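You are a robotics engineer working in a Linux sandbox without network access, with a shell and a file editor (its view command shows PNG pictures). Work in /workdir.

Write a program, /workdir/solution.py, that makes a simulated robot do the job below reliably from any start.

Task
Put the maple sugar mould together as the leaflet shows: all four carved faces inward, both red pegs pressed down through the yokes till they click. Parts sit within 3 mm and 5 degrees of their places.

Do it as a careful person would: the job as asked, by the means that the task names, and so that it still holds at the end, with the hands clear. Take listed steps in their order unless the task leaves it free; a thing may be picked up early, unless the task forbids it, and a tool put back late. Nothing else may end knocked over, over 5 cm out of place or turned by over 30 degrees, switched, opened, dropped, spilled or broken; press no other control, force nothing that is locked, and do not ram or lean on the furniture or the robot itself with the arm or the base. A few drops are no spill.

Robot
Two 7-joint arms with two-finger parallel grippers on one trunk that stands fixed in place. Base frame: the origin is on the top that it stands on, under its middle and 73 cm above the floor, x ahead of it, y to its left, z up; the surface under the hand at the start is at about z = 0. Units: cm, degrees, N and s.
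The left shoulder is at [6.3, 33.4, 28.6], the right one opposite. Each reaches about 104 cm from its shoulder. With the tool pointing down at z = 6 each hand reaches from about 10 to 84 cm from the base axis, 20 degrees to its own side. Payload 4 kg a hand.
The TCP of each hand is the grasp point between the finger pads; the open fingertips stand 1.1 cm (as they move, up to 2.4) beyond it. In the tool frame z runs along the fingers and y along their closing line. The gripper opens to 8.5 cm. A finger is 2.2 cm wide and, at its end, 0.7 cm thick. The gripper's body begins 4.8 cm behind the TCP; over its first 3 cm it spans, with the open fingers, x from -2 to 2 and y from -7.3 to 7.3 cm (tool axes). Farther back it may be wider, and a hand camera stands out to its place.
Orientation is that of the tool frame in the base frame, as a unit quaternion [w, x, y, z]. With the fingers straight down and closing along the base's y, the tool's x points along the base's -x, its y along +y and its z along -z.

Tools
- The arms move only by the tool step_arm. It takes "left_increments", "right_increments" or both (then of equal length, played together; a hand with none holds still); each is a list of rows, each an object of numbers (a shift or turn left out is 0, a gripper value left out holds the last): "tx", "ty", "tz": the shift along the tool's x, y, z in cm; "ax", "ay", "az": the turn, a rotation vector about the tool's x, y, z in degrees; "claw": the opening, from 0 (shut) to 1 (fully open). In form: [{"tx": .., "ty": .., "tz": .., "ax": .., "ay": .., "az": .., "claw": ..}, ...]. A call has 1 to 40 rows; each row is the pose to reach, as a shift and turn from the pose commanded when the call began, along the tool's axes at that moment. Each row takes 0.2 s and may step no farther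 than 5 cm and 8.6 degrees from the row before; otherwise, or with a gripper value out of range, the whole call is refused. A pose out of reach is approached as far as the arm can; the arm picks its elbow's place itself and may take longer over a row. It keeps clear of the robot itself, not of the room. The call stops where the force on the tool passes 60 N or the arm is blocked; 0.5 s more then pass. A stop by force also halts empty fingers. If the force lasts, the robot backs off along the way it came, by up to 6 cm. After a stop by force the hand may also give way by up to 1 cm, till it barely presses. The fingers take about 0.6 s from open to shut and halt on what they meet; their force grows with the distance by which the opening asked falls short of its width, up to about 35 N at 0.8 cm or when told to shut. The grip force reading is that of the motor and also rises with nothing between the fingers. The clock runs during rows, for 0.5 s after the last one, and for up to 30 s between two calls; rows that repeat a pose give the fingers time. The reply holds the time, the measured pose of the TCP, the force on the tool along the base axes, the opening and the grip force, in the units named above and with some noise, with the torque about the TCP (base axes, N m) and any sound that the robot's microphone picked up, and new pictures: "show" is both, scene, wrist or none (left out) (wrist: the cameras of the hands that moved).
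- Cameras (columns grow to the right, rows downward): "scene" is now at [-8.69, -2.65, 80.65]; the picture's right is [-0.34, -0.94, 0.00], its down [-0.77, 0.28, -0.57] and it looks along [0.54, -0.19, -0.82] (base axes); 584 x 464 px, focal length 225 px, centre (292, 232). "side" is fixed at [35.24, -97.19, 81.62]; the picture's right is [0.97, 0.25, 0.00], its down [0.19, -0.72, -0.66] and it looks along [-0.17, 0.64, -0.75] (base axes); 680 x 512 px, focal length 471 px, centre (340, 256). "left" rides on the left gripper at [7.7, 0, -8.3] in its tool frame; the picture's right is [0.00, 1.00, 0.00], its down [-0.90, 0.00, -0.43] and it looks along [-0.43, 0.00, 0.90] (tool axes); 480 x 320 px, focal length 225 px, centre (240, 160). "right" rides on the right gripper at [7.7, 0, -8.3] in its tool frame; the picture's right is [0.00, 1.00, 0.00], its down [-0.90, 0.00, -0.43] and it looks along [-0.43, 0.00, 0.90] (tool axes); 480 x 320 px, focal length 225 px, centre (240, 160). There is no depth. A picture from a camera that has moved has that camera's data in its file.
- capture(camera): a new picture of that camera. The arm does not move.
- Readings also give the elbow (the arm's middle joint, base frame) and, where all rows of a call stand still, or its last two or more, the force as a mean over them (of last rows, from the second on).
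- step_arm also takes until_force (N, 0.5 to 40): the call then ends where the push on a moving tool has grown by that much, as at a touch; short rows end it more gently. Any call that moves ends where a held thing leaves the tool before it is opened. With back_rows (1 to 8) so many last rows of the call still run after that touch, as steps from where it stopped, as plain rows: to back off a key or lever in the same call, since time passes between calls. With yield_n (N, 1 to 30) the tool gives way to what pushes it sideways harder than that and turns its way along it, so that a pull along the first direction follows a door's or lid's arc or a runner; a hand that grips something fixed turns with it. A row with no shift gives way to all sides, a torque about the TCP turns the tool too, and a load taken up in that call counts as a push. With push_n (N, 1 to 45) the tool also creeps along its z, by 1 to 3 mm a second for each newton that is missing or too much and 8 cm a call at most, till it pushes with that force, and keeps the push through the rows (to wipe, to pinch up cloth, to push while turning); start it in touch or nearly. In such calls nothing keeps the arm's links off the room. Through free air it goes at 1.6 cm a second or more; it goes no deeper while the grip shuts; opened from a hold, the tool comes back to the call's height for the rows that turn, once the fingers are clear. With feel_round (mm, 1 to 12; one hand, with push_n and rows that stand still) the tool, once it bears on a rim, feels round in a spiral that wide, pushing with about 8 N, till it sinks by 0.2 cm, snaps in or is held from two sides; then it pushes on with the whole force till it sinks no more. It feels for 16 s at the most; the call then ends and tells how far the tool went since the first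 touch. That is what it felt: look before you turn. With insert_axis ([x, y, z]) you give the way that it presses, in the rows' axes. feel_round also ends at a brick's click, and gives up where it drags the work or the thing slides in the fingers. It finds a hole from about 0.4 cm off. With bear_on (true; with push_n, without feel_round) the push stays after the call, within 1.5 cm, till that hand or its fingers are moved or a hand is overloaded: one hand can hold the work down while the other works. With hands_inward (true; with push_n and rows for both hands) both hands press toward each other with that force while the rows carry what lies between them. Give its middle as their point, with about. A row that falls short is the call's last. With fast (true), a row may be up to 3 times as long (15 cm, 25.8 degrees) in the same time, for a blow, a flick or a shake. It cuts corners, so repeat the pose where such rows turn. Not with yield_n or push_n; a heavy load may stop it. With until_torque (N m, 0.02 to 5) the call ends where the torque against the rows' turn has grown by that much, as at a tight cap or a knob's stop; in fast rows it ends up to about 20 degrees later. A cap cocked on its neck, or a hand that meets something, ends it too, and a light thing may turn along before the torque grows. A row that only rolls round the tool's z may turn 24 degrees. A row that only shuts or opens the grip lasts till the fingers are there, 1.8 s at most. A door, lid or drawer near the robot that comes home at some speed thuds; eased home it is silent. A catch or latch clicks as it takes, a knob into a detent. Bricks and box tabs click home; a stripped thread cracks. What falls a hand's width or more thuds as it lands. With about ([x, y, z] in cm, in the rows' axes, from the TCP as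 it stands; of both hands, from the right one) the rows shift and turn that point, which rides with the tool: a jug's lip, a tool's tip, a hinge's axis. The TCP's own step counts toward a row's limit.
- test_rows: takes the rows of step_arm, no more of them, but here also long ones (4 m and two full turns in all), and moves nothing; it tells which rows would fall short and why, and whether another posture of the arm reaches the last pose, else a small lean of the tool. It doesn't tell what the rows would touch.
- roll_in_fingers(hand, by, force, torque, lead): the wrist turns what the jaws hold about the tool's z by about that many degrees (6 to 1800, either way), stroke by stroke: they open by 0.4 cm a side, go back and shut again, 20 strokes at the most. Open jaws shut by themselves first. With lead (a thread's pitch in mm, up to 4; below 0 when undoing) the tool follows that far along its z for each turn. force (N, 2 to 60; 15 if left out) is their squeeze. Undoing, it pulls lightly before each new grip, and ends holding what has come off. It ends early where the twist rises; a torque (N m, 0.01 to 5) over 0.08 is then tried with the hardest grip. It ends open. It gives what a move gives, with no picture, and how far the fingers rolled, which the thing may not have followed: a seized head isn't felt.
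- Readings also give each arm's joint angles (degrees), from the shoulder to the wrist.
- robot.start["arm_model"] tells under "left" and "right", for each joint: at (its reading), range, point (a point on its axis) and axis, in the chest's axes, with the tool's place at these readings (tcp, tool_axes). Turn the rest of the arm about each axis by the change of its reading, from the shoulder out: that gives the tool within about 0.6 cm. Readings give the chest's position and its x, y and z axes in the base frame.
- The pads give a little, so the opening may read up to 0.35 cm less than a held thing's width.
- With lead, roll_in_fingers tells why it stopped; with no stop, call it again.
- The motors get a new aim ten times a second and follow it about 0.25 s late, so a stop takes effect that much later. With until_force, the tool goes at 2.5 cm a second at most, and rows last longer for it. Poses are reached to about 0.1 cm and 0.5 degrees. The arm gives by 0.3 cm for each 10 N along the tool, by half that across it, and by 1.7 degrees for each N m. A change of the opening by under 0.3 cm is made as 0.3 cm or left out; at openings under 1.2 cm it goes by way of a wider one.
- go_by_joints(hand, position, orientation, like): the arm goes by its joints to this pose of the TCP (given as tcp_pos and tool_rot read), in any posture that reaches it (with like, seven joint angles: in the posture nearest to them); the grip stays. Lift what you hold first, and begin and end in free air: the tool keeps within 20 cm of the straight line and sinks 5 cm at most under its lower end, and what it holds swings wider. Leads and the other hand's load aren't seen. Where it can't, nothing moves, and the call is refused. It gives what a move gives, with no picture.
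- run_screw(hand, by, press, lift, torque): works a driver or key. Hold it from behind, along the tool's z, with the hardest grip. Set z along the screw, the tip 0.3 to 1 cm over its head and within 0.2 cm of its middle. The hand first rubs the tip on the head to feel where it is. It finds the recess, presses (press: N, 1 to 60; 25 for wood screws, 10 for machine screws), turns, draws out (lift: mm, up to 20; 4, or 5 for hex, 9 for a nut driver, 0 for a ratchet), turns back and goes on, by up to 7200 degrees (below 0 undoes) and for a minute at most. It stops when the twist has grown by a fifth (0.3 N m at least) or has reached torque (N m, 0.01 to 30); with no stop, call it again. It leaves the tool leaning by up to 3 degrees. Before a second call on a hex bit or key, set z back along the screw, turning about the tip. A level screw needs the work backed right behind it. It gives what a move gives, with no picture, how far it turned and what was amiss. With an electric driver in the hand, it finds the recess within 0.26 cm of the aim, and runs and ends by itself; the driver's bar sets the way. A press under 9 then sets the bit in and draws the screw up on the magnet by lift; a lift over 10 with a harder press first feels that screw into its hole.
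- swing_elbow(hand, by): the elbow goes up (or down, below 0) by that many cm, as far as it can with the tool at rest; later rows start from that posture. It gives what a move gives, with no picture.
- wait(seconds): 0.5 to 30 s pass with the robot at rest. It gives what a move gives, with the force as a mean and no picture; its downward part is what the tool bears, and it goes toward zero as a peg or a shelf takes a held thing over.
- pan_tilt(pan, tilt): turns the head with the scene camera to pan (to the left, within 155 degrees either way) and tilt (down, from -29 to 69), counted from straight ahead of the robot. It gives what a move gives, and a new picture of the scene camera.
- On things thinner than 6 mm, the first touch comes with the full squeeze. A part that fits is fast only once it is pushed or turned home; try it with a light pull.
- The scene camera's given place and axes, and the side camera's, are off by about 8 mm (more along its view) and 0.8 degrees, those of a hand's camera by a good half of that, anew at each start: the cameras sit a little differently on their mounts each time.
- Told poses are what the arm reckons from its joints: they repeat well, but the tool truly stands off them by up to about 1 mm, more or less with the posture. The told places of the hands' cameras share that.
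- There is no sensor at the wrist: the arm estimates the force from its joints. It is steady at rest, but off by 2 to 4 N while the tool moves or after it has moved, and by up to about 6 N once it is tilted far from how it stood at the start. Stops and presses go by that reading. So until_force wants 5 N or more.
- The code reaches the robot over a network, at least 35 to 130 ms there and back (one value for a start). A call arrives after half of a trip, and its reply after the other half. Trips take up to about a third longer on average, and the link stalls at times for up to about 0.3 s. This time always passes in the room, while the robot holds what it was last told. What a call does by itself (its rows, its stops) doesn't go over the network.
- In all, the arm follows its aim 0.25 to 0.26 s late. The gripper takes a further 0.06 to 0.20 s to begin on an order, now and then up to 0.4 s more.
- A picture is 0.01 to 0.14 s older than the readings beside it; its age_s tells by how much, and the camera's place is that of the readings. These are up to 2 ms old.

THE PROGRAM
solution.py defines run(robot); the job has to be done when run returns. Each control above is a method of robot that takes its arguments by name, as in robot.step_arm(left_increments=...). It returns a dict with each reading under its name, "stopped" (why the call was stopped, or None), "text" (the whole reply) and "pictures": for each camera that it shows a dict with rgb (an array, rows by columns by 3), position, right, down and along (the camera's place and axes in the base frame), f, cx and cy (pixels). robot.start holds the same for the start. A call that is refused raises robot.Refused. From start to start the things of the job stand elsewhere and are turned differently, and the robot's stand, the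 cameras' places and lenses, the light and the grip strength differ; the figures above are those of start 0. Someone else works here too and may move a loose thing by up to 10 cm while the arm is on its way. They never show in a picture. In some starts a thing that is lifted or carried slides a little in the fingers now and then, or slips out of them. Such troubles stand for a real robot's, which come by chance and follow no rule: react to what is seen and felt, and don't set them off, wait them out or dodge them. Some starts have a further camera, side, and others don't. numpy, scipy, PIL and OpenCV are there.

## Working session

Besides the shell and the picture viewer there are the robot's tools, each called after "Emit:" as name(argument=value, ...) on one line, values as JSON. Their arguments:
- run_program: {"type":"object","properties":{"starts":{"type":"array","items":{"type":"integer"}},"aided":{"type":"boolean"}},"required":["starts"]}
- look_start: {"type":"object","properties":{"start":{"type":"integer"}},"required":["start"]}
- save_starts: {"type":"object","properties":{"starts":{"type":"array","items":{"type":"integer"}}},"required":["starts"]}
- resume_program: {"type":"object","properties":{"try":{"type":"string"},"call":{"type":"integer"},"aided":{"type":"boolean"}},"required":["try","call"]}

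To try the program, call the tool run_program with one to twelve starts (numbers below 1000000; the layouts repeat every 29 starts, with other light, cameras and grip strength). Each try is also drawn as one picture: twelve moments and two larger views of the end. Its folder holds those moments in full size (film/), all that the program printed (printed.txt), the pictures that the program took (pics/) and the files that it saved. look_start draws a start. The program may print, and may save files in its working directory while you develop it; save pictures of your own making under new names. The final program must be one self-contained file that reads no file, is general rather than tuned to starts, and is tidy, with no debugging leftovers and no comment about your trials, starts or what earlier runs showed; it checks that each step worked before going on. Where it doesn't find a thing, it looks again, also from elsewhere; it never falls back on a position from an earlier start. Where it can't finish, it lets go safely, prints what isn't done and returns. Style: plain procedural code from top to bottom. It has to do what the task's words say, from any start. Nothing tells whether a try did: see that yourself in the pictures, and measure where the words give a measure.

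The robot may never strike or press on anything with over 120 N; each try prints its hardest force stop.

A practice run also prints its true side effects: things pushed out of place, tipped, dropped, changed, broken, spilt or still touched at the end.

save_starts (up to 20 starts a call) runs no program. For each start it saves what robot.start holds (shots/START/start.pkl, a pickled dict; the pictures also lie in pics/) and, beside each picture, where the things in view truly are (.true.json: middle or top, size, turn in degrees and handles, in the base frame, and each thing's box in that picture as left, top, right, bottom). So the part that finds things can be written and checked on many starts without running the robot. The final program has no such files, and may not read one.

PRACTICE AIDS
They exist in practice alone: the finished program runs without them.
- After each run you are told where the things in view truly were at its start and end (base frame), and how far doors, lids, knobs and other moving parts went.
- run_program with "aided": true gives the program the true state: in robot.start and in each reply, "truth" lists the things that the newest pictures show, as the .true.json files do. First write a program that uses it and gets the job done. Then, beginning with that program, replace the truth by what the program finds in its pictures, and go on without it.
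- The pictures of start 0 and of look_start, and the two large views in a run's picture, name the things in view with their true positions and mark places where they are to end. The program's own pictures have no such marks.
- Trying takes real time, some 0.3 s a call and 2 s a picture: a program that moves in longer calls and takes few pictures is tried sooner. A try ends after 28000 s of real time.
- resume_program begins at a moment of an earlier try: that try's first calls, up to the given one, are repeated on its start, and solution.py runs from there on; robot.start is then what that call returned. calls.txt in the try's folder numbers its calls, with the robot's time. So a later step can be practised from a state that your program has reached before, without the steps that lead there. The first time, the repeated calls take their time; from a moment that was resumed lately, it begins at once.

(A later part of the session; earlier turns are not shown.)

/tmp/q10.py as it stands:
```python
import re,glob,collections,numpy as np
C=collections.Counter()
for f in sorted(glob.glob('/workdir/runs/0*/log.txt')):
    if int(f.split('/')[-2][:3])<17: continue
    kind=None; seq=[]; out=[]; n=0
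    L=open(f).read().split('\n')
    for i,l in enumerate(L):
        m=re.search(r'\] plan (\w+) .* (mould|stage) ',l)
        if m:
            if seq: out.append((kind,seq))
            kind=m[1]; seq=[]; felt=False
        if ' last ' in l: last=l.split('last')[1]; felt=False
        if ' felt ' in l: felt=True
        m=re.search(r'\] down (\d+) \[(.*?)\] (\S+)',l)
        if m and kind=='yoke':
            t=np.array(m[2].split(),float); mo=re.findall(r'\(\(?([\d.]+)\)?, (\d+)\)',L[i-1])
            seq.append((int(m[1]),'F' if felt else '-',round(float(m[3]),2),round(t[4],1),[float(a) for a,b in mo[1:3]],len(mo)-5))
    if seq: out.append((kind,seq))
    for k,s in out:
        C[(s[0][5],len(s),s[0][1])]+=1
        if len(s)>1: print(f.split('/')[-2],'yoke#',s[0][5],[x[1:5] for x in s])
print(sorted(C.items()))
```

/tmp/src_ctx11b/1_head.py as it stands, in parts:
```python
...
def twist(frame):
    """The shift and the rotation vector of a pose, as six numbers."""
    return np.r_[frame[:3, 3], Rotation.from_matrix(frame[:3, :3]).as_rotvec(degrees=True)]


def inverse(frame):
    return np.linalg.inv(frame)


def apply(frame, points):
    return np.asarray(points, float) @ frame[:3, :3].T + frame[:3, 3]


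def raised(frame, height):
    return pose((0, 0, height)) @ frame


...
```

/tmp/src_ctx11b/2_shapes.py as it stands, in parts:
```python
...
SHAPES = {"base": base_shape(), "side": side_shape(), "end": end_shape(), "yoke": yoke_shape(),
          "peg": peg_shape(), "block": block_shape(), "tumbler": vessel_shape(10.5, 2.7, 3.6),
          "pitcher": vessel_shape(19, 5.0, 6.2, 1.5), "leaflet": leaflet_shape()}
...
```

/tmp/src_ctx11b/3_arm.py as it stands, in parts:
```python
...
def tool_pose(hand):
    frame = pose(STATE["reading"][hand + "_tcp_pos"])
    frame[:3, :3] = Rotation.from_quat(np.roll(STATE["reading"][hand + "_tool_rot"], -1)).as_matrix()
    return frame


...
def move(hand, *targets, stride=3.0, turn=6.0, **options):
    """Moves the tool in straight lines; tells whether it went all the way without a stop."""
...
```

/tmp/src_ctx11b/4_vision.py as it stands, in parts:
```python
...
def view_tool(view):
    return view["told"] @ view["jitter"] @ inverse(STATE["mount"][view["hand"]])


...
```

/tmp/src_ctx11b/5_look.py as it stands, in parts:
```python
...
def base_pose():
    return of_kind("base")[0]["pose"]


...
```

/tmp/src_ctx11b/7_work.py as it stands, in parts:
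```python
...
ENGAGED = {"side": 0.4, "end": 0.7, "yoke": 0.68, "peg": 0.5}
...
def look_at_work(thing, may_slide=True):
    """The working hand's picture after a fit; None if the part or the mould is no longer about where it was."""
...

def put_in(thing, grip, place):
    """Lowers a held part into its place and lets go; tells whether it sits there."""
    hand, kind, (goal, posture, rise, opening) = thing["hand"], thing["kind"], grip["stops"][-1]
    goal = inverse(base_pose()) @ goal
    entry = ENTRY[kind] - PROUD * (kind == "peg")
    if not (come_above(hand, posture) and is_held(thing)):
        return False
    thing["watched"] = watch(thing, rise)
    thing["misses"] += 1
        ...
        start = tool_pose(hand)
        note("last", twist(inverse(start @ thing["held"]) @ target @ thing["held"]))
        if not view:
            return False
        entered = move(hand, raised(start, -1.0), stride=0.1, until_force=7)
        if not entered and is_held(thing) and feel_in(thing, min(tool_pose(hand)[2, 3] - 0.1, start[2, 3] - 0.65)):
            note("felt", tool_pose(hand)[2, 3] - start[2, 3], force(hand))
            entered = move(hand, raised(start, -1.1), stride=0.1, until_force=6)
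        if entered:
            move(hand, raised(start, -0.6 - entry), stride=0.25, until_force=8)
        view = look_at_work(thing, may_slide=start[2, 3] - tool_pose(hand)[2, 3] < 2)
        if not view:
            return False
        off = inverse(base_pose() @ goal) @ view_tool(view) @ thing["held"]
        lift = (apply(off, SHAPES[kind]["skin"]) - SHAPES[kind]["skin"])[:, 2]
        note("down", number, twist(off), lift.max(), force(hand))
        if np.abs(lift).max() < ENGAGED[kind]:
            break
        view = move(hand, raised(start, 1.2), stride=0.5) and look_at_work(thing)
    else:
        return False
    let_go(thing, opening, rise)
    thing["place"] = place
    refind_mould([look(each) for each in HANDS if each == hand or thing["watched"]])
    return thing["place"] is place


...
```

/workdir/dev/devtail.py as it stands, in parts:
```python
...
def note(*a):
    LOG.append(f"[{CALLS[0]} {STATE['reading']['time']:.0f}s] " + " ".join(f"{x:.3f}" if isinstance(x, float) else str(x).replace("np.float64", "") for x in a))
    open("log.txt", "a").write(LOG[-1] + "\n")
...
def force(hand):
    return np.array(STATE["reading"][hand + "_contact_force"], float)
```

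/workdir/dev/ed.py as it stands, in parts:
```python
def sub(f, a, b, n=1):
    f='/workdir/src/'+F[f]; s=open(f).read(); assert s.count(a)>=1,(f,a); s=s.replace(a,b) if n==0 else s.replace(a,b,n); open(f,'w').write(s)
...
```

```bash
cd /workdir && cat src/5_look.py src/6_plan.py
```

```text
# ---------------------------------------------------------------- looking round

SURVEY = [(36, 10, 0, 15), (16, 10, 20, 0), (26, 20, 90, 0), (30, 10, 180, -5), (34, 48, 180, -5), (22, 8, -90, -5),
          (26, 50, -90, -12), (34, 42, -15, 12)]
HIGH = 35
# A fit tells something about a thing only if so many of its edge points were in sight.
SEEN = 60
LOOSE = {"side": 2, "block": 1, "end": 2, "yoke": 2}
BYSTANDERS = {"tumbler": 3, "pitcher": 1, "leaflet": 1}


def of_kind(*kinds):
    return [thing for thing in STATE["things"] if thing["kind"] in kinds]


def loose_ones(*kinds):
    return [thing for thing in of_kind(*kinds) if thing["place"] is None and not thing["hand"]]


def placed_parts():
    return [thing for thing in STATE["things"] if thing["place"] is not None]


def held_parts():
    return [thing for thing in STATE["things"] if thing["hand"]]


def middle_of(thing):
    return apply(thing["pose"], (0, 0, SHAPES[thing["kind"]]["size"][2] / 2))


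def is_fallen(part):
    return part["pose"][2, 2] < 0.98 or part["pose"][2, 3] > 0.9


def is_on_mould(part):
    skin = apply(inverse(base_pose()) @ part["pose"], SHAPES[part["kind"]]["skin"])
    return (np.abs(skin[:, :2]) < SHAPES["base"]["size"][:2] / 2 + 0.3).all(axis=1).any()


def forget(things):
    STATE["things"] = [thing for thing in STATE["things"] if not any(thing is other for other in things)]


def base_pose():
    return of_kind("base")[0]["pose"]


def free_places(kind):
    return [place for place in PLACES[kind] if not any(part["place"] is place for part in placed_parts())]


def high_pose(hand, x, y, yaw, tilt):
    """A pose high above the table, given for the left hand and mirrored for the right one."""
    mirror = 1 if hand == "left" else -1
    return pointing_down((x, mirror * y, HIGH), mirror * yaw, tilt)


def park(hand):
    return np.abs(joints(hand) - STATE["park"][hand]).max() < 3 or travel(hand, STATE["park"][hand])


def is_holding(hand):
    return any(part["hand"] == hand for part in held_parts())


def make_room(hand):
    """Parks the other hand unless it holds a part; this one goes first if it is in the way."""
    other = other_hand(hand)
    return is_holding(other) or park(other) or park(hand) and park(other)


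def open_wide(hand):
    if width(hand) < FULL_OPENING - 1:
        set_opening(hand, FULL_OPENING)


def get_ready(robot):
    STATE.update(robot=robot, reading=robot.start, things=[], askew={hand: np.eye(4) for hand in HANDS},
                 mount={}, park={}, doubted=[], shunned=[], cramped=[], spots=[], random=np.random.default_rng(0))
    read_arm_models(robot.start)
    for hand in HANDS:
        STATE["mount"][hand] = inverse(tool_pose(hand)) @ camera_pose(robot.start["pictures"][hand])
        postures = postures_for(hand, high_pose(hand, 30, 50, -15, 0))
        STATE["park"][hand] = postures[strain(hand, postures).argmin()]
        move(hand, raised(tool_pose(hand), max(0, HIGH - tool_pose(hand)[2, 3])))
    STATE["bounds"] = {hand: robot_obstacles(hand, STATE["park"][other_hand(hand)]) + surroundings()[1:]
                       for hand in HANDS}


def survey():
    """Pictures of the whole table; a hand that holds a part stays where it is."""
    views = []
    for hand in HANDS:
        if is_holding(hand):
            views.append(look(hand))
            continue
        make_room(hand)
        mounts = []
        for place in SURVEY:
            if go_to(hand, high_pose(hand, *place)):
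                open_wide(hand)
                views.append(look(hand))
                mounts.append(twist(inverse(tool_pose(hand)) @ views[-1]["told"]))
        if mounts and not STATE["things"]:
            STATE["mount"][hand] = pose(*np.mean(mounts, axis=0).reshape(2, 3))
    return views


def viewpoints(hand, point, yaw, distance, slant, turns=(0, -30, 30)):
    """Costs and postures for a picture of a point from that far off, looking about toward yaw."""
    options = []
    for turn, lean in itertools.product(turns, (0, -15, 15)):
        tool = pointing_down((0, 0, 0), yaw + turn, slant + lean - 25)
        camera = tool @ STATE["mount"][hand]
        tool[:3, 3] = point - distance * camera[:3, 2] - camera[:3, 3]
        postures = ranked_postures(hand, tool, 3.0)[:1]
        options += [(strain(hand, postures)[0] + abs(lean) + turn ** 2 / 100
                     + 0.1 * np.abs(posture - joints(hand)).sum(), posture) for posture in postures]
    return options


def take_viewpoint(hand, options):
    """Goes to the cheapest viewpoint that there is a way to, with the fingers out of the picture's middle."""
    open_wide(hand)
    return any(travel(hand, posture) for _, posture in sorted(options, key=lambda option: option[0])[:10])


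def look_at(hand, point, yaw, distance, slant):
    """A list with one picture of a point; empty if there is no way."""
    if not is_holding(hand) and make_room(hand) and take_viewpoint(hand, viewpoints(hand, point, yaw, distance, slant)):
        return [look(hand)]
    return []


def hidden_share(thing, camera):
    """How much of a held part its own hand hides from a camera at this point of the tool's frame."""
    skin, balls = apply(thing["held"], SHAPES[thing["kind"]]["skin"]) - camera, hand_balls(thing["width"])
    centres = balls[:, :3] - camera
    far = unit(skin) @ centres.T
    hits = (centres ** 2).sum(axis=1) - far ** 2 < (balls[:, 3] + 1) ** 2
    return (hits & (far < np.linalg.norm(skin, axis=1, keepdims=True))).any(axis=1).mean()


def watch(thing, drop):
    """Brings the free hand to where its camera sees the face of a held part all the way down."""
    worker, hand = thing["hand"], other_hand(thing["hand"])
    tool = tool_pose(worker)
    obstacles = robot_obstacles(hand, follow(worker, joints(worker), raised(tool, -drop), 8)[0][0])
    point = apply(tool @ thing["held"], (0, 0, SHAPES[thing["kind"]]["size"][2] / 2)) - [0, 0, 0.6 * drop]
    options = []
    for turn, distance in itertools.product((0, 180), (29, 36, 44)):
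        for cost, posture in viewpoints(hand, point, heading(tool[:3, 1]) + turn, distance, 60, range(-60, 61, 20)):
            camera = (forward(hand, posture)[0][0] @ STATE["mount"][hand])[:3, 3]
            sight = np.linspace(camera, point + 13 * unit(camera - point), 12)
            if clearance(hand, [posture], carried_balls(hand), obstacles)[0] > 2 \
                    and distance_to(obstacles[:-1] + thing_obstacles(), sight).min() > 0:
                hidden = hidden_share(thing, apply(inverse(raised(tool, -0.6 * drop)), camera))
                options.append((cost + 2 * distance + 60 * (camera[0] < 8) + 200 * hidden ** 2, posture))
    note("watch", len(options), min([option[0] for option in options] + [999]))
    return take_viewpoint(hand, options)


def look_round(point, distance=31, hands=HANDS):
    """Close pictures of a point from all round, each time from other sides."""
    start = STATE["random"].uniform(0, 360)
    return [view for k, hand in enumerate(hands) for yaw in (0, 120, 240)
            for view in look_at(hand, point, start + yaw + 60 * k, distance, 30)]


def hands_near(point):
    """Both hands, the nearer one first."""
    return HANDS if point[1] > 0 else HANDS[::-1]


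def find_carving(thing, views=()):
    """Turns a part's pose end for end if need be, so that its carved face looks along its -y."""
    views, face = list(views), thing["pose"][:3, 1]
    point = middle_of(thing)
    votes = carving_votes(views, thing)
    if abs(face[2]) > 0.6:
        votes = votes if abs(votes[1] - votes[0]) > 0.05 else [face[2], -face[2]]
    else:
        for distance, sign in itertools.product((36, 46), (1, -1)):
            if max(votes) > 0.25 and min(votes) <= 0:
                break
            yaw, hands = heading(sign * face), hands_near(point)
            close = look_at(hands[0], point, yaw, distance, 40) or look_at(hands[1], point, yaw, distance, 40)
            fit(close, [(thing, NUDGED)])
            views += close
            votes = carving_votes(views, thing)
        thing["faced"] = abs(votes[1] - votes[0]) > 0.1
    note("carving", thing["kind"], np.array(votes), len(views))
    if votes[1] > votes[0]:
        thing["pose"] = thing["pose"] @ pose(turn=(0, 0, 180))


def fit_mould(views, more=()):
    """Fits the base, the parts that sit in it and any further movers to pictures."""
    base, = of_kind("base")
    for last, reaches in enumerate(((5, 4, 3, 2, 1.5), (3, 2, 1.5))):
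        for part in placed_parts():
            proud = PROUD * (part["kind"] == "peg" and not part["clicked"])
            part["pose"] = raised(base["pose"] @ part["place"], proud)
        fit(views, [(base, NUDGED)] + last * ([(part, SEATED) for part in placed_parts()] + list(more)), reaches)


def follow_base(views):
    """Fits the mould from several starts along its length, since its long edges meet the pictures at any of them."""
    base, = of_kind("base")
    start, fits = base["pose"], []
    nearest = sorted(views, key=lambda view: np.linalg.norm(eye(view)[:3, 3] - start[:3, 3]))[:6]
    for along in 0.6 * np.arange(-4, 5):
        base["pose"] = start @ pose((along, 0, 0))
        fit_mould([dict(view) for view in nearest])
        matches, counts = np.array([(part["match"], part["count"]) for part in [base] + placed_parts()]).T
        fits.append((matches @ counts / (counts.sum() + SEEN) + 0.05 * (along == 0), base["pose"]))
    merit, base["pose"] = max(fits, key=lambda entry: entry[0])
    if gap(start, base["pose"])[0] > 0.35: note("BASE MOVED", twist(inverse(start) @ base["pose"]), merit, fits[4][0])
    fit_mould(views)
    return merit


def is_seated(kind, frame, place):
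    """Tells whether a part at this pose sits at a place of the mould, rather than on its rim or beside it."""
    seat = base_pose() @ place
    if kind == "peg":
        x, y, z = apply(inverse(seat) @ frame, (0, 0, HEAD))
        return np.hypot(x, y) < 0.5 and z < HEAD + 1.3
    return farthest(kind, nearest_twin(frame, seat), seat) < 0.55


def refind_mould(views):
    """Follows the base if it was moved, and notes which parts no longer sit in it; tells whether it was seen."""
    base, = of_kind("base")
    fits = [(follow_base(views), base["pose"])]
    if base["match"] < 0.6:
        known = STATE["things"]
        STATE["things"] = held_parts()
        found = search(views, "base", area_round(base["pose"], 25), wanted=2)
        STATE["things"] = known
        for other in found:
            base["pose"] = nearest_twin(other["pose"], fits[0][1])
            fits.append((follow_base(views), base["pose"]))
        base["pose"] = max(fits, key=lambda entry: entry[0])[1]
        fit_mould(views)
    newest = [kind for kind in PLACES if len(free_places(kind)) < 2][-1:]
    for part in placed_parts():
        if part["kind"] in newest + ["end"] and part["kind"] != "peg" and part["count"] > SEEN:
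            seated, match = part["pose"], part["match"]
            fits = []
            for height, tilt in ((0, 0), (0.8, 0), (0.4, 4), (0.4, -4)):
                part["pose"] = seated @ pose((0, 0, height), (0, tilt, 0))
                fit([dict(view) for view in views], [(part, ANYHOW)])
                fits.append((part["match"], part["pose"]))
            best, part["pose"] = max(fits, key=lambda entry: entry[0])
            note("seated?", part["kind"], twist(inverse(base["pose"] @ part["place"]) @ part["pose"]), match, best, part["count"])
            if match < 0.35 or best > match + 0.12 and not is_seated(part["kind"], part["pose"], part["place"]):
                part["place"] = None
            else:
                part["pose"] = seated
                if part["kind"] in CARVED and carving_votes(views, part)[1] > 0.25:
                    note("FACES OUT", carving_votes(views, part))
                    part.update(pose=seated @ pose(turn=(0, 0, 180)), place=None)
    return base["match"] > 0.55


def refind_loose(views, kind):
    """Finds the loose things of a kind afresh: where they were, upright, fallen over, or fallen into the mould."""
    guesses = [thing for thing in loose_ones(kind) if thing["count"] > SEEN]
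    forget(guesses)
    wanted = LOOSE[kind] - len(of_kind(kind))

    def sure_ones():
        return [thing for thing in best_of(guesses, wanted) if thing["match"] > 0.75]

    if len(sure_ones()) < wanted:
        guesses += search(views, kind, wanted=wanted)
    if len(sure_ones()) < wanted and STATE["spots"] and kind in PLACES:
        guesses += [fitted(views, kind, base_pose() @ place, ANYHOW) for place in free_places(kind)]
        for tipped in ((90, 0, 0), (0, 90, 0), (180, 0, 0)):
            guesses += search(views, kind, wanted=wanted, loose=ANYHOW, tipped=tipped)
        for point in STATE["spots"][-2:][::-1] + [base_pose()[:3, 3]]:
            known = sure_ones()
            if len(known) < wanted:
                STATE["things"] += known
                guesses += search_tumbled(views, kind, point)
                forget(known)
    note("found", kind, [(round(t["match"], 2), int(t["count"]), twist(t["pose"]).round(1).tolist()) for t in best_of(guesses, wanted + 1)])
    STATE["things"] += [thing for thing in best_of(guesses, wanted) if thing["match"] > 0.5]


def refind_pegs(views):
    """Finds the pegs by their red heads: in the mould, in their block, or fallen."""
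    clicked = [peg["place"] for peg in of_kind("peg") if peg["clicked"]]
    forget([peg for peg in of_kind("peg") if not peg["hand"]
            and sum(is_in_sight(view, apply(peg["pose"], [(0, 0, HEAD)]), [])[0] for view in views) > 3])
    holes = [base_pose() @ place for place in PLACES["peg"]]
    holes += [block["pose"] @ pose((x, 0, 0.6)) for block in of_kind("block") for x in (-2.5, 2.5)]
    bystanders = thing_obstacles(of_kind("base", "pitcher", *LOOSE))
    for head in red_heads(views):
        known = [apply(peg["pose"], (0, 0, HEAD)) for peg in of_kind("peg") if not peg["hand"]]
        if len(of_kind("peg")) < 2 and distance_to(bystanders, head) > 0.5 \
                and all(np.linalg.norm(head - other) > 1.5 for other in known):
            hole = min(holes, key=lambda hole: np.linalg.norm(hole[:2, 3] - head[:2]))
            if np.linalg.norm(hole[:2, 3] - head[:2]) < 0.7 and head[2] > 8:
                rise = head[2] - hole[2, 3] - HEAD
                peg = new_thing("peg", raised(hole, rise if rise > 0.7 else 0))
            else:
                peg = fallen_peg(views, head)
                if peg["match"] < 0.55:
                    continue
            note("found peg", head, twist(peg["pose"]), peg["match"])
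            STATE["things"].append(peg)
    for peg in of_kind("peg"):
        peg["clicked"] = any(is_seated("peg", peg["pose"], place) for place in clicked) and not peg["hand"]


def known_breadth():
    """From where to where along y there surely is table: as far as the arms' columns and the things stand on it."""
    ys = [STATE["arm"][hand]["shoulder"][1] + side * COLUMN for hand in HANDS for side in (-1, 1)]
< truncated lines 324-363 >
...hat has fallen; tells whether there is a base."""
    views = survey()
    if not of_kind("base"):
        base = find_base(views)
        if base is None:
            return False
        STATE["things"].append(base)
    take_stock(views)
    for distance in (31, 27, 38):
        views += look_round(base_pose()[:3, 3], distance)
        doubtful = [middle_of(part) * [1, 1, 0] for part in loose_ones(*PLACES) if is_fallen(part)]
        for spot in doubtful + STATE["spots"][-1:] * (not is_all_found()):
            if np.linalg.norm(spot - base_pose()[:3, 3]) > 12:
                views += look_round(spot, distance, hands_near(spot)[:1])
        take_stock(views)
        if is_all_found():
            break
    for thing in loose_ones(*CARVED):
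        find_carving(thing, views)
    return True


def is_as_known(things, least):
    """Tells whether the last fit met these things, as far as it saw them. No pose is doubted twice."""
    for thing in things:
        if thing["count"] > SEEN and thing["match"] < least \
                and all(gap(thing["pose"], frame)[0] > 0.5 for frame in STATE["doubted"]):
            note("DOUBT", thing["kind"], thing["match"], thing["count"])
            STATE["doubted"].append(thing["pose"])
            return False
    return True


# ---------------------------------------------------------------- planning a move

# Where the pads may take each part: a point, the part's axis along which the fingers close, and a cost.
HOLDS = {"side": [((0, 0, 4.6), 1, 0), ((0, 0, 2), 1, 30)]
         + [((s * x, 0, 4.6), 1, cost) for s in (1, -1) for x, cost in ((2.6, 25), (8.2, 80))]
         + [((x, s * y, 3.3), 2, cost + 10 * abs(x)) for s in (1, -1) for x in (0, 2.8, -2.8)
            for y, cost in ((0.3, 0), (0.7, 10))],
         "end": [((0, 0, 5.7), 1, 0), ((0, 0, 4), 1, 20), ((0, 0, 1.5), 1, 40), ((2, 0, 4), 1, 40), ((-2, 0, 4), 1, 40)]
         + [((0, s * y, z), 0, cost + more) for s in (1, -1) for z, more in ((3.6, 0), (1.2, 40))
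            for y, cost in ((0.35, 0), (0.75, 10))],
         "yoke": [((s * x, 0, z), 1, cost) for s in (1, -1)
                  for x, z, cost in ((5.45, 1.5, 0), (5.65, 1.5, 15), (4.3, 2.8, 20))]
         + [((0, 0, 1.5), 1, 0), ((0, 0, 1.5), 2, 0), ((0, 0.45, 1.5), 2, 10), ((0, -0.45, 1.5), 2, 10)]
         + [((s * 5.8, 0, 1.5), axis, 60) for s in (1, -1) for axis in (1, 2)],
         "peg": [((0, 0, HEAD), 1, 0), ((0.45, 0, HEAD), 1, 10), ((-0.45, 0, HEAD), 1, 10)]
         + [((s * 0.35, 0, z), 1, 60) for s in (1, -1) for z in (5, 2)]}
# The turns from upright in which a part may be set down to be taken anew, the most useful first.
STAGED = {"side": [(0, 0, 0), (0, 90, 0), (0, -90, 0), (90, 0, 0), (-90, 0, 0)],
          "end": [(0, 0, 0), (0, 90, 0), (0, -90, 0), (90, 0, 0), (-90, 0, 0)],
          "yoke": [(0, 0, 0), (0, 90, 0), (0, -90, 0), (90, 0, 0), (-90, 0, 0)], "peg": [(0, 85.5, 0)]}
CARRY = 12.5
# How much wider than a part the fingers open, and how far the hand keeps from other things; below 0 it may brush them.
ROOMY, SNUG, BRUSHING = (1.6, 0.3), (0.7, 0.08), (0.8, -0.6)


@functools.cache
def all_grips(kind):
    """Ways to hold a part: a hand, the tool's pose in the part's frame, the part's width there, and a cost."""
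    found = []
    for (point, axis, cost), angle, flip in itertools.product(HOLDS[kind], range(-180, 180, 15), (0, 180)):
        thickness = SHAFT if kind == "peg" and point[2] < HEAD else SHAPES[kind]["size"][axis]
        across = pose(turn=((0, 0, 90), (0, 0, 0), (90, 0, 0))[axis])
        tool = pose(point) @ across @ pose(turn=(0, angle, 0)) @ pointing_down((0, 0, fingertip(thickness) - 0.7), flip)
        if tool_clearance(tool, hand_balls(thickness + 1), SHAPES[kind]["bulk"])[0] > 0.3:
            found += [{"hand": hand, "tool": tool, "width": thickness, "cost": cost, "stops": []} for hand in HANDS]
    return found


def present_grip(part):
    return {"hand": part["hand"], "tool": inverse(part["held"]), "width": part["width"], "cost": 0, "stops": []}


def twins(kind, frame):
    """The poses in which a part looks the same."""
    count = {"yoke": 2, "peg": 12}.get(kind, 1)
    return [frame @ pose(turn=(0, 0, 360 * k / count)) for k in range(count)]


def lean_cost(tool):
    """A hand should point down, with its fingers closing about level."""
    lean = np.degrees(np.arccos(np.clip(-tool[2, 2], -1, 1)))
    return 0.7 * lean + 8 * (lean > 5) + 100 * abs(tool[2, 1]) if lean < 66 and abs(tool[2, 1]) < 0.76 else np.inf


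def lowest(kind, frame):
    return apply(frame, SHAPES[kind]["skin"])[:, 2].min()


def backed(tool, height):
    """A tool pose drawn back upward; at first it keeps to the plane between the fingers."""
    aside = -tool[2, 1] * tool[:2, 1] / (1 - tool[2, 1] ** 2)
    return pose((*min(height, 4) * aside, height)) @ tool


def access(hand, tool, balls, near, rise, margin):
    """What it costs to come down to a tool pose, and the posture to come down from."""
    far = STATE["bounds"][hand]
    line = [backed(tool, rise * share) for share in np.linspace(0, 1, 9) ** 2]
    room = tool_clearance(line, balls, near).min()
    if room < margin or tool_clearance(line, balls, far).min() < 0.5:
        return np.inf, None
    postures, costs = postures_for(hand, tool), 0
    for stop in (line[0], line[5], line[7], line[8]):
        if not len(postures):
            return np.inf, None
        postures, fine = follow(hand, postures, stop, 5)
        fine &= within_range(hand, postures) & (arm_clearance(hand, postures, balls, near + far) > 1)
        postures, costs = postures[fine], np.maximum(costs, strain(hand, postures))[fine]
    if not len(postures):
        return np.inf, None
    gaps = np.reshape([gap(tool, failed) for other, failed in STATE["shunned"] if other == hand], (-1, 2))
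    if (gaps < (1, 5)).all(axis=1).sum() > 1:
        return np.inf, None
    failures = 25 * (gaps < (1, 5)).all(axis=1).sum() + 15 * (gaps[:, 0] < 5).sum()
    return costs.min() + 40 * max(0, margin + 0.7 - room) + failures, postures[costs.argmin()]


def reachable(thing, grips, frames, leeway=ROOMY, most=999):
    """The grips that can hold a thing at one of these poses, the cheapest first.

    Each gets one more stop: the thing's pose there, the posture above it, how far above that is, and the opening.
    """
    near, table = thing_obstacles([thing]), surroundings()[:1]
    heights = apply(frames[0], SHAPES[thing["kind"]]["skin"])[:, 2]
    rise = max(6.5, CARRY - heights.min(), np.ptp(heights) - 2)
    play, margin = leeway
    leans = [[lean_cost(frame @ grip["tool"]) for frame in frames] for grip in grips]
    found = []
    for grip, costs in sorted(zip(grips, leans), key=lambda pair: pair[0]["cost"] + min(pair[1])):
        best = np.inf, None
        for frame, lean in zip(frames, costs):
            tool = frame @ grip["tool"]
            if lean + 10 < best[0] and tool_clearance(tool, hand_balls(grip["width"]), table)[0] > 0.1:
                cost, posture = access(grip["hand"], tool, hand_balls(grip["width"] + play), near, rise, margin)
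                if lean + cost < best[0]:
                    best = lean + cost, (frame, posture, rise, grip["width"] + play)
        if best[1]:
            found.append(dict(grip, cost=grip["cost"] + best[0], stops=grip["stops"] + [best[1]]))
        if len(found) >= most:
            break
    return sorted(found, key=lambda grip: grip["cost"])


def takes_at(part, frame, leeway=ROOMY, most=999):
    return reachable(part, all_grips(part["kind"]), twins(part["kind"], frame), leeway, most)


def goals(kind, place):
    """The poses at which a part is let go in a place of the mould."""
    return twins(kind, raised(base_pose() @ place, PROUD * (kind == "peg")))


def resting(kind, turn):
    """A shape turned over and set on the table, its middle above the origin."""
    frame = pose(turn=turn) @ pose((0, 0, -SHAPES[kind]["size"][2] / 2))
    return raised(frame, -lowest(kind, frame))


def overhang(points):
    """How far points reach beyond the known breadth of the table."""
    low, high = STATE["breadth"]
    return max(low - points[:, 1].min(), points[:, 1].max() - high, 0)


def free_poses(thing, rest):
    """Poses of a resting part on bare spots of the table, the roomiest and most central first."""
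    spots = grid((20, 26, 32, 38), [y for y in range(-48, 49, 6) if not overhang(grid([0], (y - 4, y + 4)))], [0])
    obstacles = thing_obstacles([thing]) + fixed_robot()
    room = distance_to(obstacles, spots + [0, 0, 1])
    chosen = []
    for spot in spots[np.argsort(0.1 * np.linalg.norm(spots - [30, 0, 0], axis=1) - np.minimum(room, 13))]:
        if len(chosen) < 10 and all(np.linalg.norm(spot - other) > 9 for other in chosen):
            chosen.append(spot)
    frames = [pose(spot, (0, 0, yaw)) @ rest for spot in chosen for yaw in range(0, 360, 30)]
    skins = [apply(frame, SHAPES[thing["kind"]]["skin"]) for frame in frames]
    return [frame for frame, skin in zip(frames, skins)
            if distance_to(obstacles, skin).min() > 2.5 and not overhang(skin)]


def move_by_stage(thing, takes, places):
    """A move to a free spot from which the part can be taken to the mould, at once or by way of one more spot."""
    kind = thing["kind"]
    gives = [grip for place in places for grip in reachable(thing, all_grips(kind), goals(kind, place), SNUG)]
    for is_last in (False, True):
        useful = []
        for turn in STAGED[kind]:
            options = []
            for frame in free_poses(thing, resting(kind, turn)):
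                for second in reachable(thing, gives, twins(kind, frame), most=2)[:1]:
                    useful.append(frame)
                    options += [(first["cost"] + second["cost"], first)
                                for first in reachable(thing, takes, twins(kind, frame), most=2)[:1]]
                if len(options) >= 12:
                    break
            if options:
                return min(options, key=lambda option: option[0])[1]
        if is_last or not useful:
            return None
        gives = reachable(thing, all_grips(kind), useful[::len(useful) // 40 + 1])


def move_anywhere(thing):
    """A move that sets a held part down on any free spot."""
    for turn in STAGED[thing["kind"]]:
        for frame in free_poses(thing, resting(thing["kind"], turn)):
            for grip in reachable(thing, [present_grip(thing)], twins(thing["kind"], frame)):
                return grip
    return None


def plan_move(kind, parts, leeway):
    """The next move for one of these parts: the part, the grip with its stops, and the place or None for a free spot.

    A part that has twice failed to go in is set down, to be taken anew.
    """
    places = free_places(kind)
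    takes = [[present_grip(part)] if part["hand"] else takes_at(part, part["pose"], leeway) for part in parts]
    direct = {(i, j): grip for i, j in itertools.product(range(len(parts)), range(len(places)))
              if parts[i]["kind"] == kind and parts[i]["misses"] < 2
              for grip in reachable(parts[i], takes[i], goals(kind, places[j]), SNUG, 8)[:1]}
    if direct:
        i, j = min(direct, key=lambda pair: 1.1 * direct[pair]["cost"]
                   + direct.get((1 - pair[0], 1 - pair[1]), {"cost": 400})["cost"])
        return parts[i], direct[i, j], places[j]
    for part, grips in zip(parts, takes):
        grip = grips and move_by_stage(part, grips, free_places(part["kind"])) or part["hand"] and move_anywhere(part)
        if grip:
            return part, grip, None
    return None


def touches(point, near, rise, yaws=range(0, 360, 30)):
    """Ways to set the lowest edge of the shut fingertips on a point, the cheapest first: cost, hand, tool, posture."""
    options = []
    for tilt, yaw, hand in itertools.product((0, 15, -15, 30, -30, 45, -45), yaws, HANDS):
        tool = pointing_down(point, yaw, tilt) @ pose((-1.0 * np.sign(tilt), 0, -fingertip(0)))
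        cost, posture = access(hand, tool, hand_balls(0), near, rise, 0.2)
        if posture is not None:
            options.append((cost + lean_cost(tool) + 0.05 * np.abs(posture - joints(hand)).sum(), hand, tool, posture))
    return sorted(options, key=lambda option: option[0])


def is_in_mould(points):
    """Tells whether any of these points lies well inside the wood of the mould."""
    return any(is_inside(apply(inverse(part["pose"]), points), SHAPES[part["kind"]]["solids"], 0.25).any()
               for part in of_kind("base") + placed_parts())


def plan_push(part):
    """A straight push that takes a part away from what hems it in, from behind it or else bearing on its top.

    Gives the hand, its first pose, the posture above that, the shift, and whether it bears on the top.
    """
    form, centre = SHAPES[part["kind"]], middle_of(part)
    skin, near = apply(part["pose"], form["skin"]), thing_obstacles([part]) + fixed_robot()
    room, shifts = distance_to(near, skin).min(), []
    for way, length in itertools.product(around(24), (5, 9, 13)):
        swept = skin + np.linspace(0, length, 20)[:, None, None] * way
        rooms = distance_to(near, swept).min(axis=1)
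        x, y, _ = centre + length * way
        is_on_table = 4 < x < 44 and overhang(swept[-1]) <= overhang(skin)
        is_new = all(np.hypot(x - old[0], y - old[1]) > 3 for old in STATE["cramped"])
        if is_on_table and is_new and rooms.min() > min(room, 0.3) - 0.3 and not is_in_mould(swept.reshape(-1, 3)):
            skew = np.abs(way @ part["pose"][:3, :3]).max()
            shifts.append((min(rooms[-1], 7) - 0.15 * length + 4 * skew - 0.05 * np.hypot(x - 28, y / 2), way, length))
    tops = []
    for share in (0, 0.2, -0.2, 0.4, -0.4):
        column = centre + share * form["size"].max() * part["pose"][:3, form["size"].argmax()] \
            + grid([0], [0], np.arange(10, -1, -0.1))
        tops += list(column[is_inside(apply(inverse(part["pose"]), column), form["solids"])][:1])
    shifts = [(not takes_at(part, pose(length * way) @ part["pose"], most=1), way, length)
              for _, way, length in sorted(shifts, key=lambda each: -each[0])[:25]]
    for on_top, (_, way, length) in sorted(itertools.product((False, True), shifts), key=lambda each: each[1][0]):
        lane = skin[np.abs(np.cross(way, skin - centre)[:, 2]) < 1.3]
        behind = centre + (((lane - centre) @ way).min() - 1.9) * way
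        behind[2] = max(lane[:, 2].min(), 0) + 0.4
        yaws, shift = heading(way) + np.arange(0, 360, 90), (length + 0.9) * way
        for start in tops if on_top else [behind]:
            for _, hand, tool, posture in touches(start, near if on_top else thing_obstacles(), CARRY, yaws):
                line = [pose(share * shift) @ tool for share in np.linspace(0, 1, 8)]
                if all(access(hand, stop, hand_balls(0), near, CARRY, 0.2)[0] < np.inf for stop in line[1:]):
                    return hand, tool, posture, shift, on_top
    return None
```

```bash
cd /workdir && python3 /tmp/q10.py 2>&1 | cut -c1-260; cat dev/devtail.py; cat dev/build.sh
```

```text
017_start26 yoke# 1 [('-', 1.38, np.float64(7.4), [0.83, 0.92]), ('-', 0.02, np.float64(0.1), [0.74, 0.94])]
018_start100 yoke# 2 [('F', 0.98, np.float64(1.1), [0.94, 0.83]), ('F', 0.82, np.float64(0.4), [0.93, 0.82]), ('F', 1.08, np.float64(0.1), [0.94, 0.8]), ('F', 0.88, np.float64(0.2), [0.93, 0.83]), ('F', 0.47, np.float64(0.6), [0.94, 0.74])]
018_start101 yoke# 2 [('-', 1.41, np.float64(7.5), [0.74, 0.85]), ('F', 0.49, np.float64(0.3), [0.74, 0.88])]
018_start110 yoke# 2 [('F', 1.79, np.float64(4.5), [0.79, 0.78]), ('F', 1.08, np.float64(0.3), [0.85, 0.79]), ('F', 1.07, np.float64(0.3), [0.83, 0.8]), ('F', 1.04, np.float64(0.1), [0.84, 0.8]), ('F', 1.09, np.float64(0.3), [0.81, 0.81]), ('F', 1.83, np.float
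018_start111 yoke# 2 [('-', 1.18, np.float64(-6.7), [0.86, 0.89]), ('-', -0.0, np.float64(-0.0), [0.81, 0.88])]
019_start118 yoke# 2 [('-', 1.33, np.float64(7.0), [0.94, 0.83]), ('F', 0.74, np.float64(3.6), [0.95, 0.89]), ('F', 0.09, np.float64(-0.1), [0.95, 0.88])]
019_start119 yoke# 1 [('-', 1.27, np.float64(5.8), [0.83, 0.67]), ('-', 0.17, np.float64(0.0), [0.83, 0.67])]
019_start121 yoke# 1 [('-', 0.95, np.float64(5.6), [0.76, 0.84]), ('-', 0.04, np.float64(-0.1), [0.78, 0.88])]
024_start200 yoke# 2 [('-', 1.42, np.float64(7.5), [0.81, 0.88]), ('-', 0.06, np.float64(0.3), [0.64, 0.79])]
024_start202 yoke# 1 [('-', 1.33, np.float64(7.2), [0.87, 0.74]), ('-', -0.03, np.float64(0.1), [0.83, 0.89])]
024_start206 yoke# 2 [('-', 1.36, np.float64(-6.9), [0.86, 0.86]), ('F', 0.12, np.float64(-0.3), [0.89, 0.86])]
024_start209 yoke# 2 [('-', 1.38, np.float64(7.1), [0.92, 0.9]), ('F', 0.12, np.float64(0.2), [0.92, 0.93])]
024_start211 yoke# 1 [('-', 1.3, np.float64(6.3), [0.92, 0.91]), ('-', 0.12, np.float64(-0.1), [0.94, 0.91])]
024_start211 yoke# 2 [('-', 1.31, np.float64(6.5), [0.88, 0.84]), ('-', 0.04, np.float64(-0.0), [0.86, 0.86])]
025_start212 yoke# 2 [('-', 1.28, np.float64(-5.3), [0.83, 0.83]), ('-', 0.42, np.float64(-0.2), [0.8, 0.85])]
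025_start213 yoke# 2 [('-', 1.34, np.float64(-6.6), [0.76, 0.93]), ('-', 0.15, np.float64(-0.2), [0.8, 0.89])]
025_start214 yoke# 2 [('-', 1.32, np.float64(6.9), [0.91, 0.92]), ('-', 0.13, np.float64(0.2), [0.92, 0.91])]
025_start215 yoke# 1 [('-', 1.3, np.float64(-6.8), [0.8, 0.83]), ('F', 0.06, np.float64(-0.6), [0.79, 0.74])]
025_start216 yoke# 2 [('F', 0.86, np.float64(0.4), [0.94, 0.91]), ('F', 0.82, np.float64(0.3), [0.93, 0.9]), ('F', 0.9, np.float64(-0.1), [0.91, 0.91]), ('-', 1.02, np.float64(1.8), [0.93, 0.91]), ('F', 0.94, np.float64(0.2), [0.9, 0.91]), ('F', 0.88, np.float
025_start217 yoke# 2 [('-', 1.37, np.float64(-6.6), [0.95, 0.89]), ('-', 0.09, np.float64(-0.3), [0.96, 0.91])]
026_start224 yoke# 1 [('-', 1.34, np.float64(-7.2), [0.8, 0.81]), ('-', 0.01, np.float64(-0.0), [0.66, 0.83])]
026_start226 yoke# 2 [('-', 1.98, np.float64(5.4), [0.87, 0.83]), ('F', 0.11, np.float64(0.3), [0.86, 0.91])]
026_start228 yoke# 1 [('-', 1.33, np.float64(-7.4), [0.74, 0.84]), ('-', 0.02, np.float64(0.0), [0.85, 0.94])]
026_start229 yoke# 1 [('F', 0.9, np.float64(0.4), [0.8, 0.84]), ('F', 0.04, np.float64(0.3), [0.82, 0.85])]
026_start235 yoke# 2 [('-', 0.85, np.float64(-3.0), [0.7, 0.8]), ('-', 0.03, np.float64(-0.0), [0.73, 0.82])]
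028_start240 yoke# 2 [('-', 1.37, np.float64(7.8), [0.76, 0.78]), ('F', 0.04, np.float64(0.5), [0.89, 0.81])]
028_start250 yoke# 1 [('-', 1.37, np.float64(7.1), [0.87, 0.79]), ('-', -0.0, np.float64(0.1), [0.88, 0.74])]
028_start254 yoke# 1 [('-', 1.37, np.float64(8.1), [0.64, 0.78]), ('F', -0.03, np.float64(0.2), [0.8, 0.84])]
029_start258 yoke# 2 [('-', 1.41, np.float64(7.5), [0.75, 0.76]), ('-', 0.02, np.float64(0.3), [0.72, 0.75])]
029_start262 yoke# 2 [('-', 0.71, np.float64(4.0), [0.88, 0.86]), ('-', 0.04, np.float64(-0.1), [0.86, 0.88])]
029_start326 yoke# 2 [('-', 1.43, np.float64(7.6), [0.86, 0.87]), ('-', 0.9, np.float64(1.1), [0.79, 0.58]), ('-', 0.79, np.float64(0.2), [0.83, 0.55]), ('F', 1.18, np.float64(1.2), [0.92, 0.91]), ('F', 0.22, np.float64(0.6), [0.85, 0.91])]
[((1, 1, '-'), 44), ((1, 1, 'F'), 38), ((1, 2, '-'), 10), ((1, 2, 'F'), 1), ((2, 1, '-'), 50), ((2, 1, 'F'), 22), ((2, 2, '-'), 15), ((2, 3, '-'), 1), ((2, 5, '-'), 1), ((2, 5, 'F'), 1), ((2, 13, 'F'), 2)]


# ---- dev only
import pickle, time, copy
np.set_printoptions(precision=3, suppress=True, linewidth=200)
LOG, CALLS = [], [0]
def note(*a):
    LOG.append(f"[{CALLS[0]} {STATE['reading']['time']:.0f}s] " + " ".join(f"{x:.3f}" if isinstance(x, float) else str(x).replace("np.float64", "") for x in a))
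    open("log.txt", "a").write(LOG[-1] + "\n")
_call, _look, _run = call, look, run
def snapshot():
    return copy.deepcopy({k: v for k, v in STATE.items() if k not in ("robot", "reading")})
def call(control, **k):
    pickle.dump(snapshot(), STATES); STATES.flush()
    try:
        r = _call(control, **k)
    except STATE["robot"].Refused as e:
        CALLS[0] += 1; note("REFUSED", control, str(e)[:150], *([joints(k["hand"]), np.array(k["like"])] if "like" in k else [])); raise
    CALLS[0] += 1
    if control == "capture":
        pickle.dump((CALLS[0], k["camera"], r["pictures"][k["camera"]], {a: b for a, b in STATE["reading"].items() if a not in ("pictures", "truth")} | {"truth": r.get("truth")}, snapshot()), PICS); PICS.flush()
    else:
        if r["stopped"]: note("STOP", control, r["stopped"][:120])
        for line in r["text"].split("\n"):
            if "sound" in line or "heard" in line or "out of reach" in line: note("SOUND", line[:160])
    return r
def run(robot):
    global PICS, STATES
    PICS, STATES = open("pics.pkl", "wb"), open("states.pkl", "wb")
    t0 = time.process_time()
    _run(robot)
    note("cpu", time.process_time() - t0)
STOP_AFTER = 12
def force(hand):
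    return np.array(STATE["reading"][hand + "_contact_force"], float)
#!/bin/bash
cd /workdir; cat src/*.py dev/devtail.py "$@" > solution.py; python3 -c "import solution"
```

```bash
cd /workdir && rm -rf /tmp/src_ctx12a && cp -r src /tmp/src_ctx12a && cat dev/ed.py && cd dev && python3 - <<'E'
from ed import *
sub(7,'''def put_in(thing, grip, place):''','''def height_over(thing, view, goal):
    """How far a held part stands above its goal, at the most."""
    skin = SHAPES[thing["kind"]]["skin"]
    off = inverse(base_pose() @ goal) @ view_tool(view) @ thing["held"]
    note("over", twist(off), np.abs(apply(off, skin) - skin)[:, 2].max(), force(thing["hand"]))
    return np.abs(apply(off, skin) - skin)[:, 2].max()


def put_in(thing, grip, place):''')
sub(7,'''        if entered:
            move(hand, raised(start, -0.6 - entry), stride=0.25, until_force=8)
        view = look_at_work(thing, may_slide=start[2, 3] - tool_pose(hand)[2, 3] < 2)
        if not view:
            return False
        off = inverse(base_pose() @ goal) @ view_tool(view) @ thing["held"]
        lift = (apply(off, SHAPES[kind]["skin"]) - SHAPES[kind]["skin"])[:, 2]
        note("down", number, twist(off), lift.max(), force(hand))
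        if np.abs(lift).max() < ENGAGED[kind]:
            break
''','''        if entered and kind == "yoke":
            # The arm doesn't feel a rim under the far end: the yoke just turns in the fingers, and would wedge.
            view = look_at_work(thing)
            entered = view and height_over(thing, view, goal) < 0.85
            note("halfway", number, entered)
        if entered:
            move(hand, raised(start, -0.6 - entry), stride=0.25, until_force=8)
        view = view and look_at_work(thing, may_slide=start[2, 3] - tool_pose(hand)[2, 3] < 2)
        if not view:
            return False
        note("down", number, twist(inverse(base_pose() @ goal) @ view_tool(view) @ thing["held"]), height_over(thing, view, goal), force(hand))
        if height_over(thing, view, goal) < ENGAGED[kind]:
            break
''')
E
cd /workdir && diff /tmp/src_ctx12a/7_work.py src/7_work.py; dev/build.sh; cat dev/stats.py | head -60
```

```text
def sub(f, a, b, n=1):
    f='/workdir/src/'+F[f]; s=open(f).read(); assert s.count(a)>=1,(f,a); s=s.replace(a,b) if n==0 else s.replace(a,b,n); open(f,'w').write(s)
def between(f, a, b, new):
    f='/workdir/src/'+F[f]; s=open(f).read(); i=s.index(a); j=s.index(b,i) if b else len(s); open(f,'w').write(s[:i]+new+s[j:])
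F={1:'1_head.py',2:'2_shapes.py',3:'3_arm.py',4:'4_vision.py',5:'5_look.py',6:'6_plan.py',7:'7_work.py'}
224a225,232
> def height_over(thing, view, goal):
>     """How far a held part stands above its goal, at the most."""
>     skin = SHAPES[thing["kind"]]["skin"]
>     off = inverse(base_pose() @ goal) @ view_tool(view) @ thing["held"]
>     note("over", twist(off), np.abs(apply(off, skin) - skin)[:, 2].max(), force(thing["hand"]))
>     return np.abs(apply(off, skin) - skin)[:, 2].max()
> 
> 
250a259,263
>         if entered and kind == "yoke":
>             # The arm doesn't feel a rim under the far end: the yoke just turns in the fingers, and would wedge.
>             view = look_at_work(thing)
>             entered = view and height_over(thing, view, goal) < 0.85
>             note("halfway", number, entered)
253c266
<         view = look_at_work(thing, may_slide=start[2, 3] - tool_pose(hand)[2, 3] < 2)
---
>         view = view and look_at_work(thing, may_slide=start[2, 3] - tool_pose(hand)[2, 3] < 2)
256,259c269,270
<         off = inverse(base_pose() @ goal) @ view_tool(view) @ thing["held"]
<         lift = (apply(off, SHAPES[kind]["skin"]) - SHAPES[kind]["skin"])[:, 2]
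<         note("down", number, twist(off), lift.max(), force(hand))
<         if np.abs(lift).max() < ENGAGED[kind]:
---
>         note("down", number, twist(inverse(base_pose() @ goal) @ view_tool(view) @ thing["held"]), height_over(thing, view, goal), force(hand))
>         if height_over(thing, view, goal) < ENGAGED[kind]:
import sys,re,glob
for d in sys.argv[1:]:
    L=open(d+'/log.txt').read().split('\n'); out=[]; pick=None; tp=0; kind=''
    for l in L:
        m=re.match(r'\[(\d+) (\d+)s\] (.*)',l)
        if not m: continue
        n,t,s=int(m[1]),int(m[2]),m[3]
        if s.startswith('plan'): kind=s.split()[1]; out.append(kind[0]+('*' if 'stage' in s else ''))
        if s.startswith('picked'): pick,tp=n,t
        if 'left the tool' in s: out.append(f'<OUT+{n-pick}c/{t-tp}s>')
        if s.startswith('SLID'): out.append('~')
        if s.startswith('down') and not s.startswith('down 0'): out.append('.')
        if s.startswith('FAILED'): out.append('F')
        if s.startswith('NO PLAN'): out.append('NP')
        if s.startswith('DOUBT'): out.append('?'+s.split()[1])
        if s.startswith('pressed'): out.append('P' if 'True' in s else 'p!')
        if s.startswith('REFUSED'): out.append('R')
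        if s.startswith('watch 0'): out.append('w0')
    print(d[5:],' '.join(out).replace(' .','.')[:230])
```

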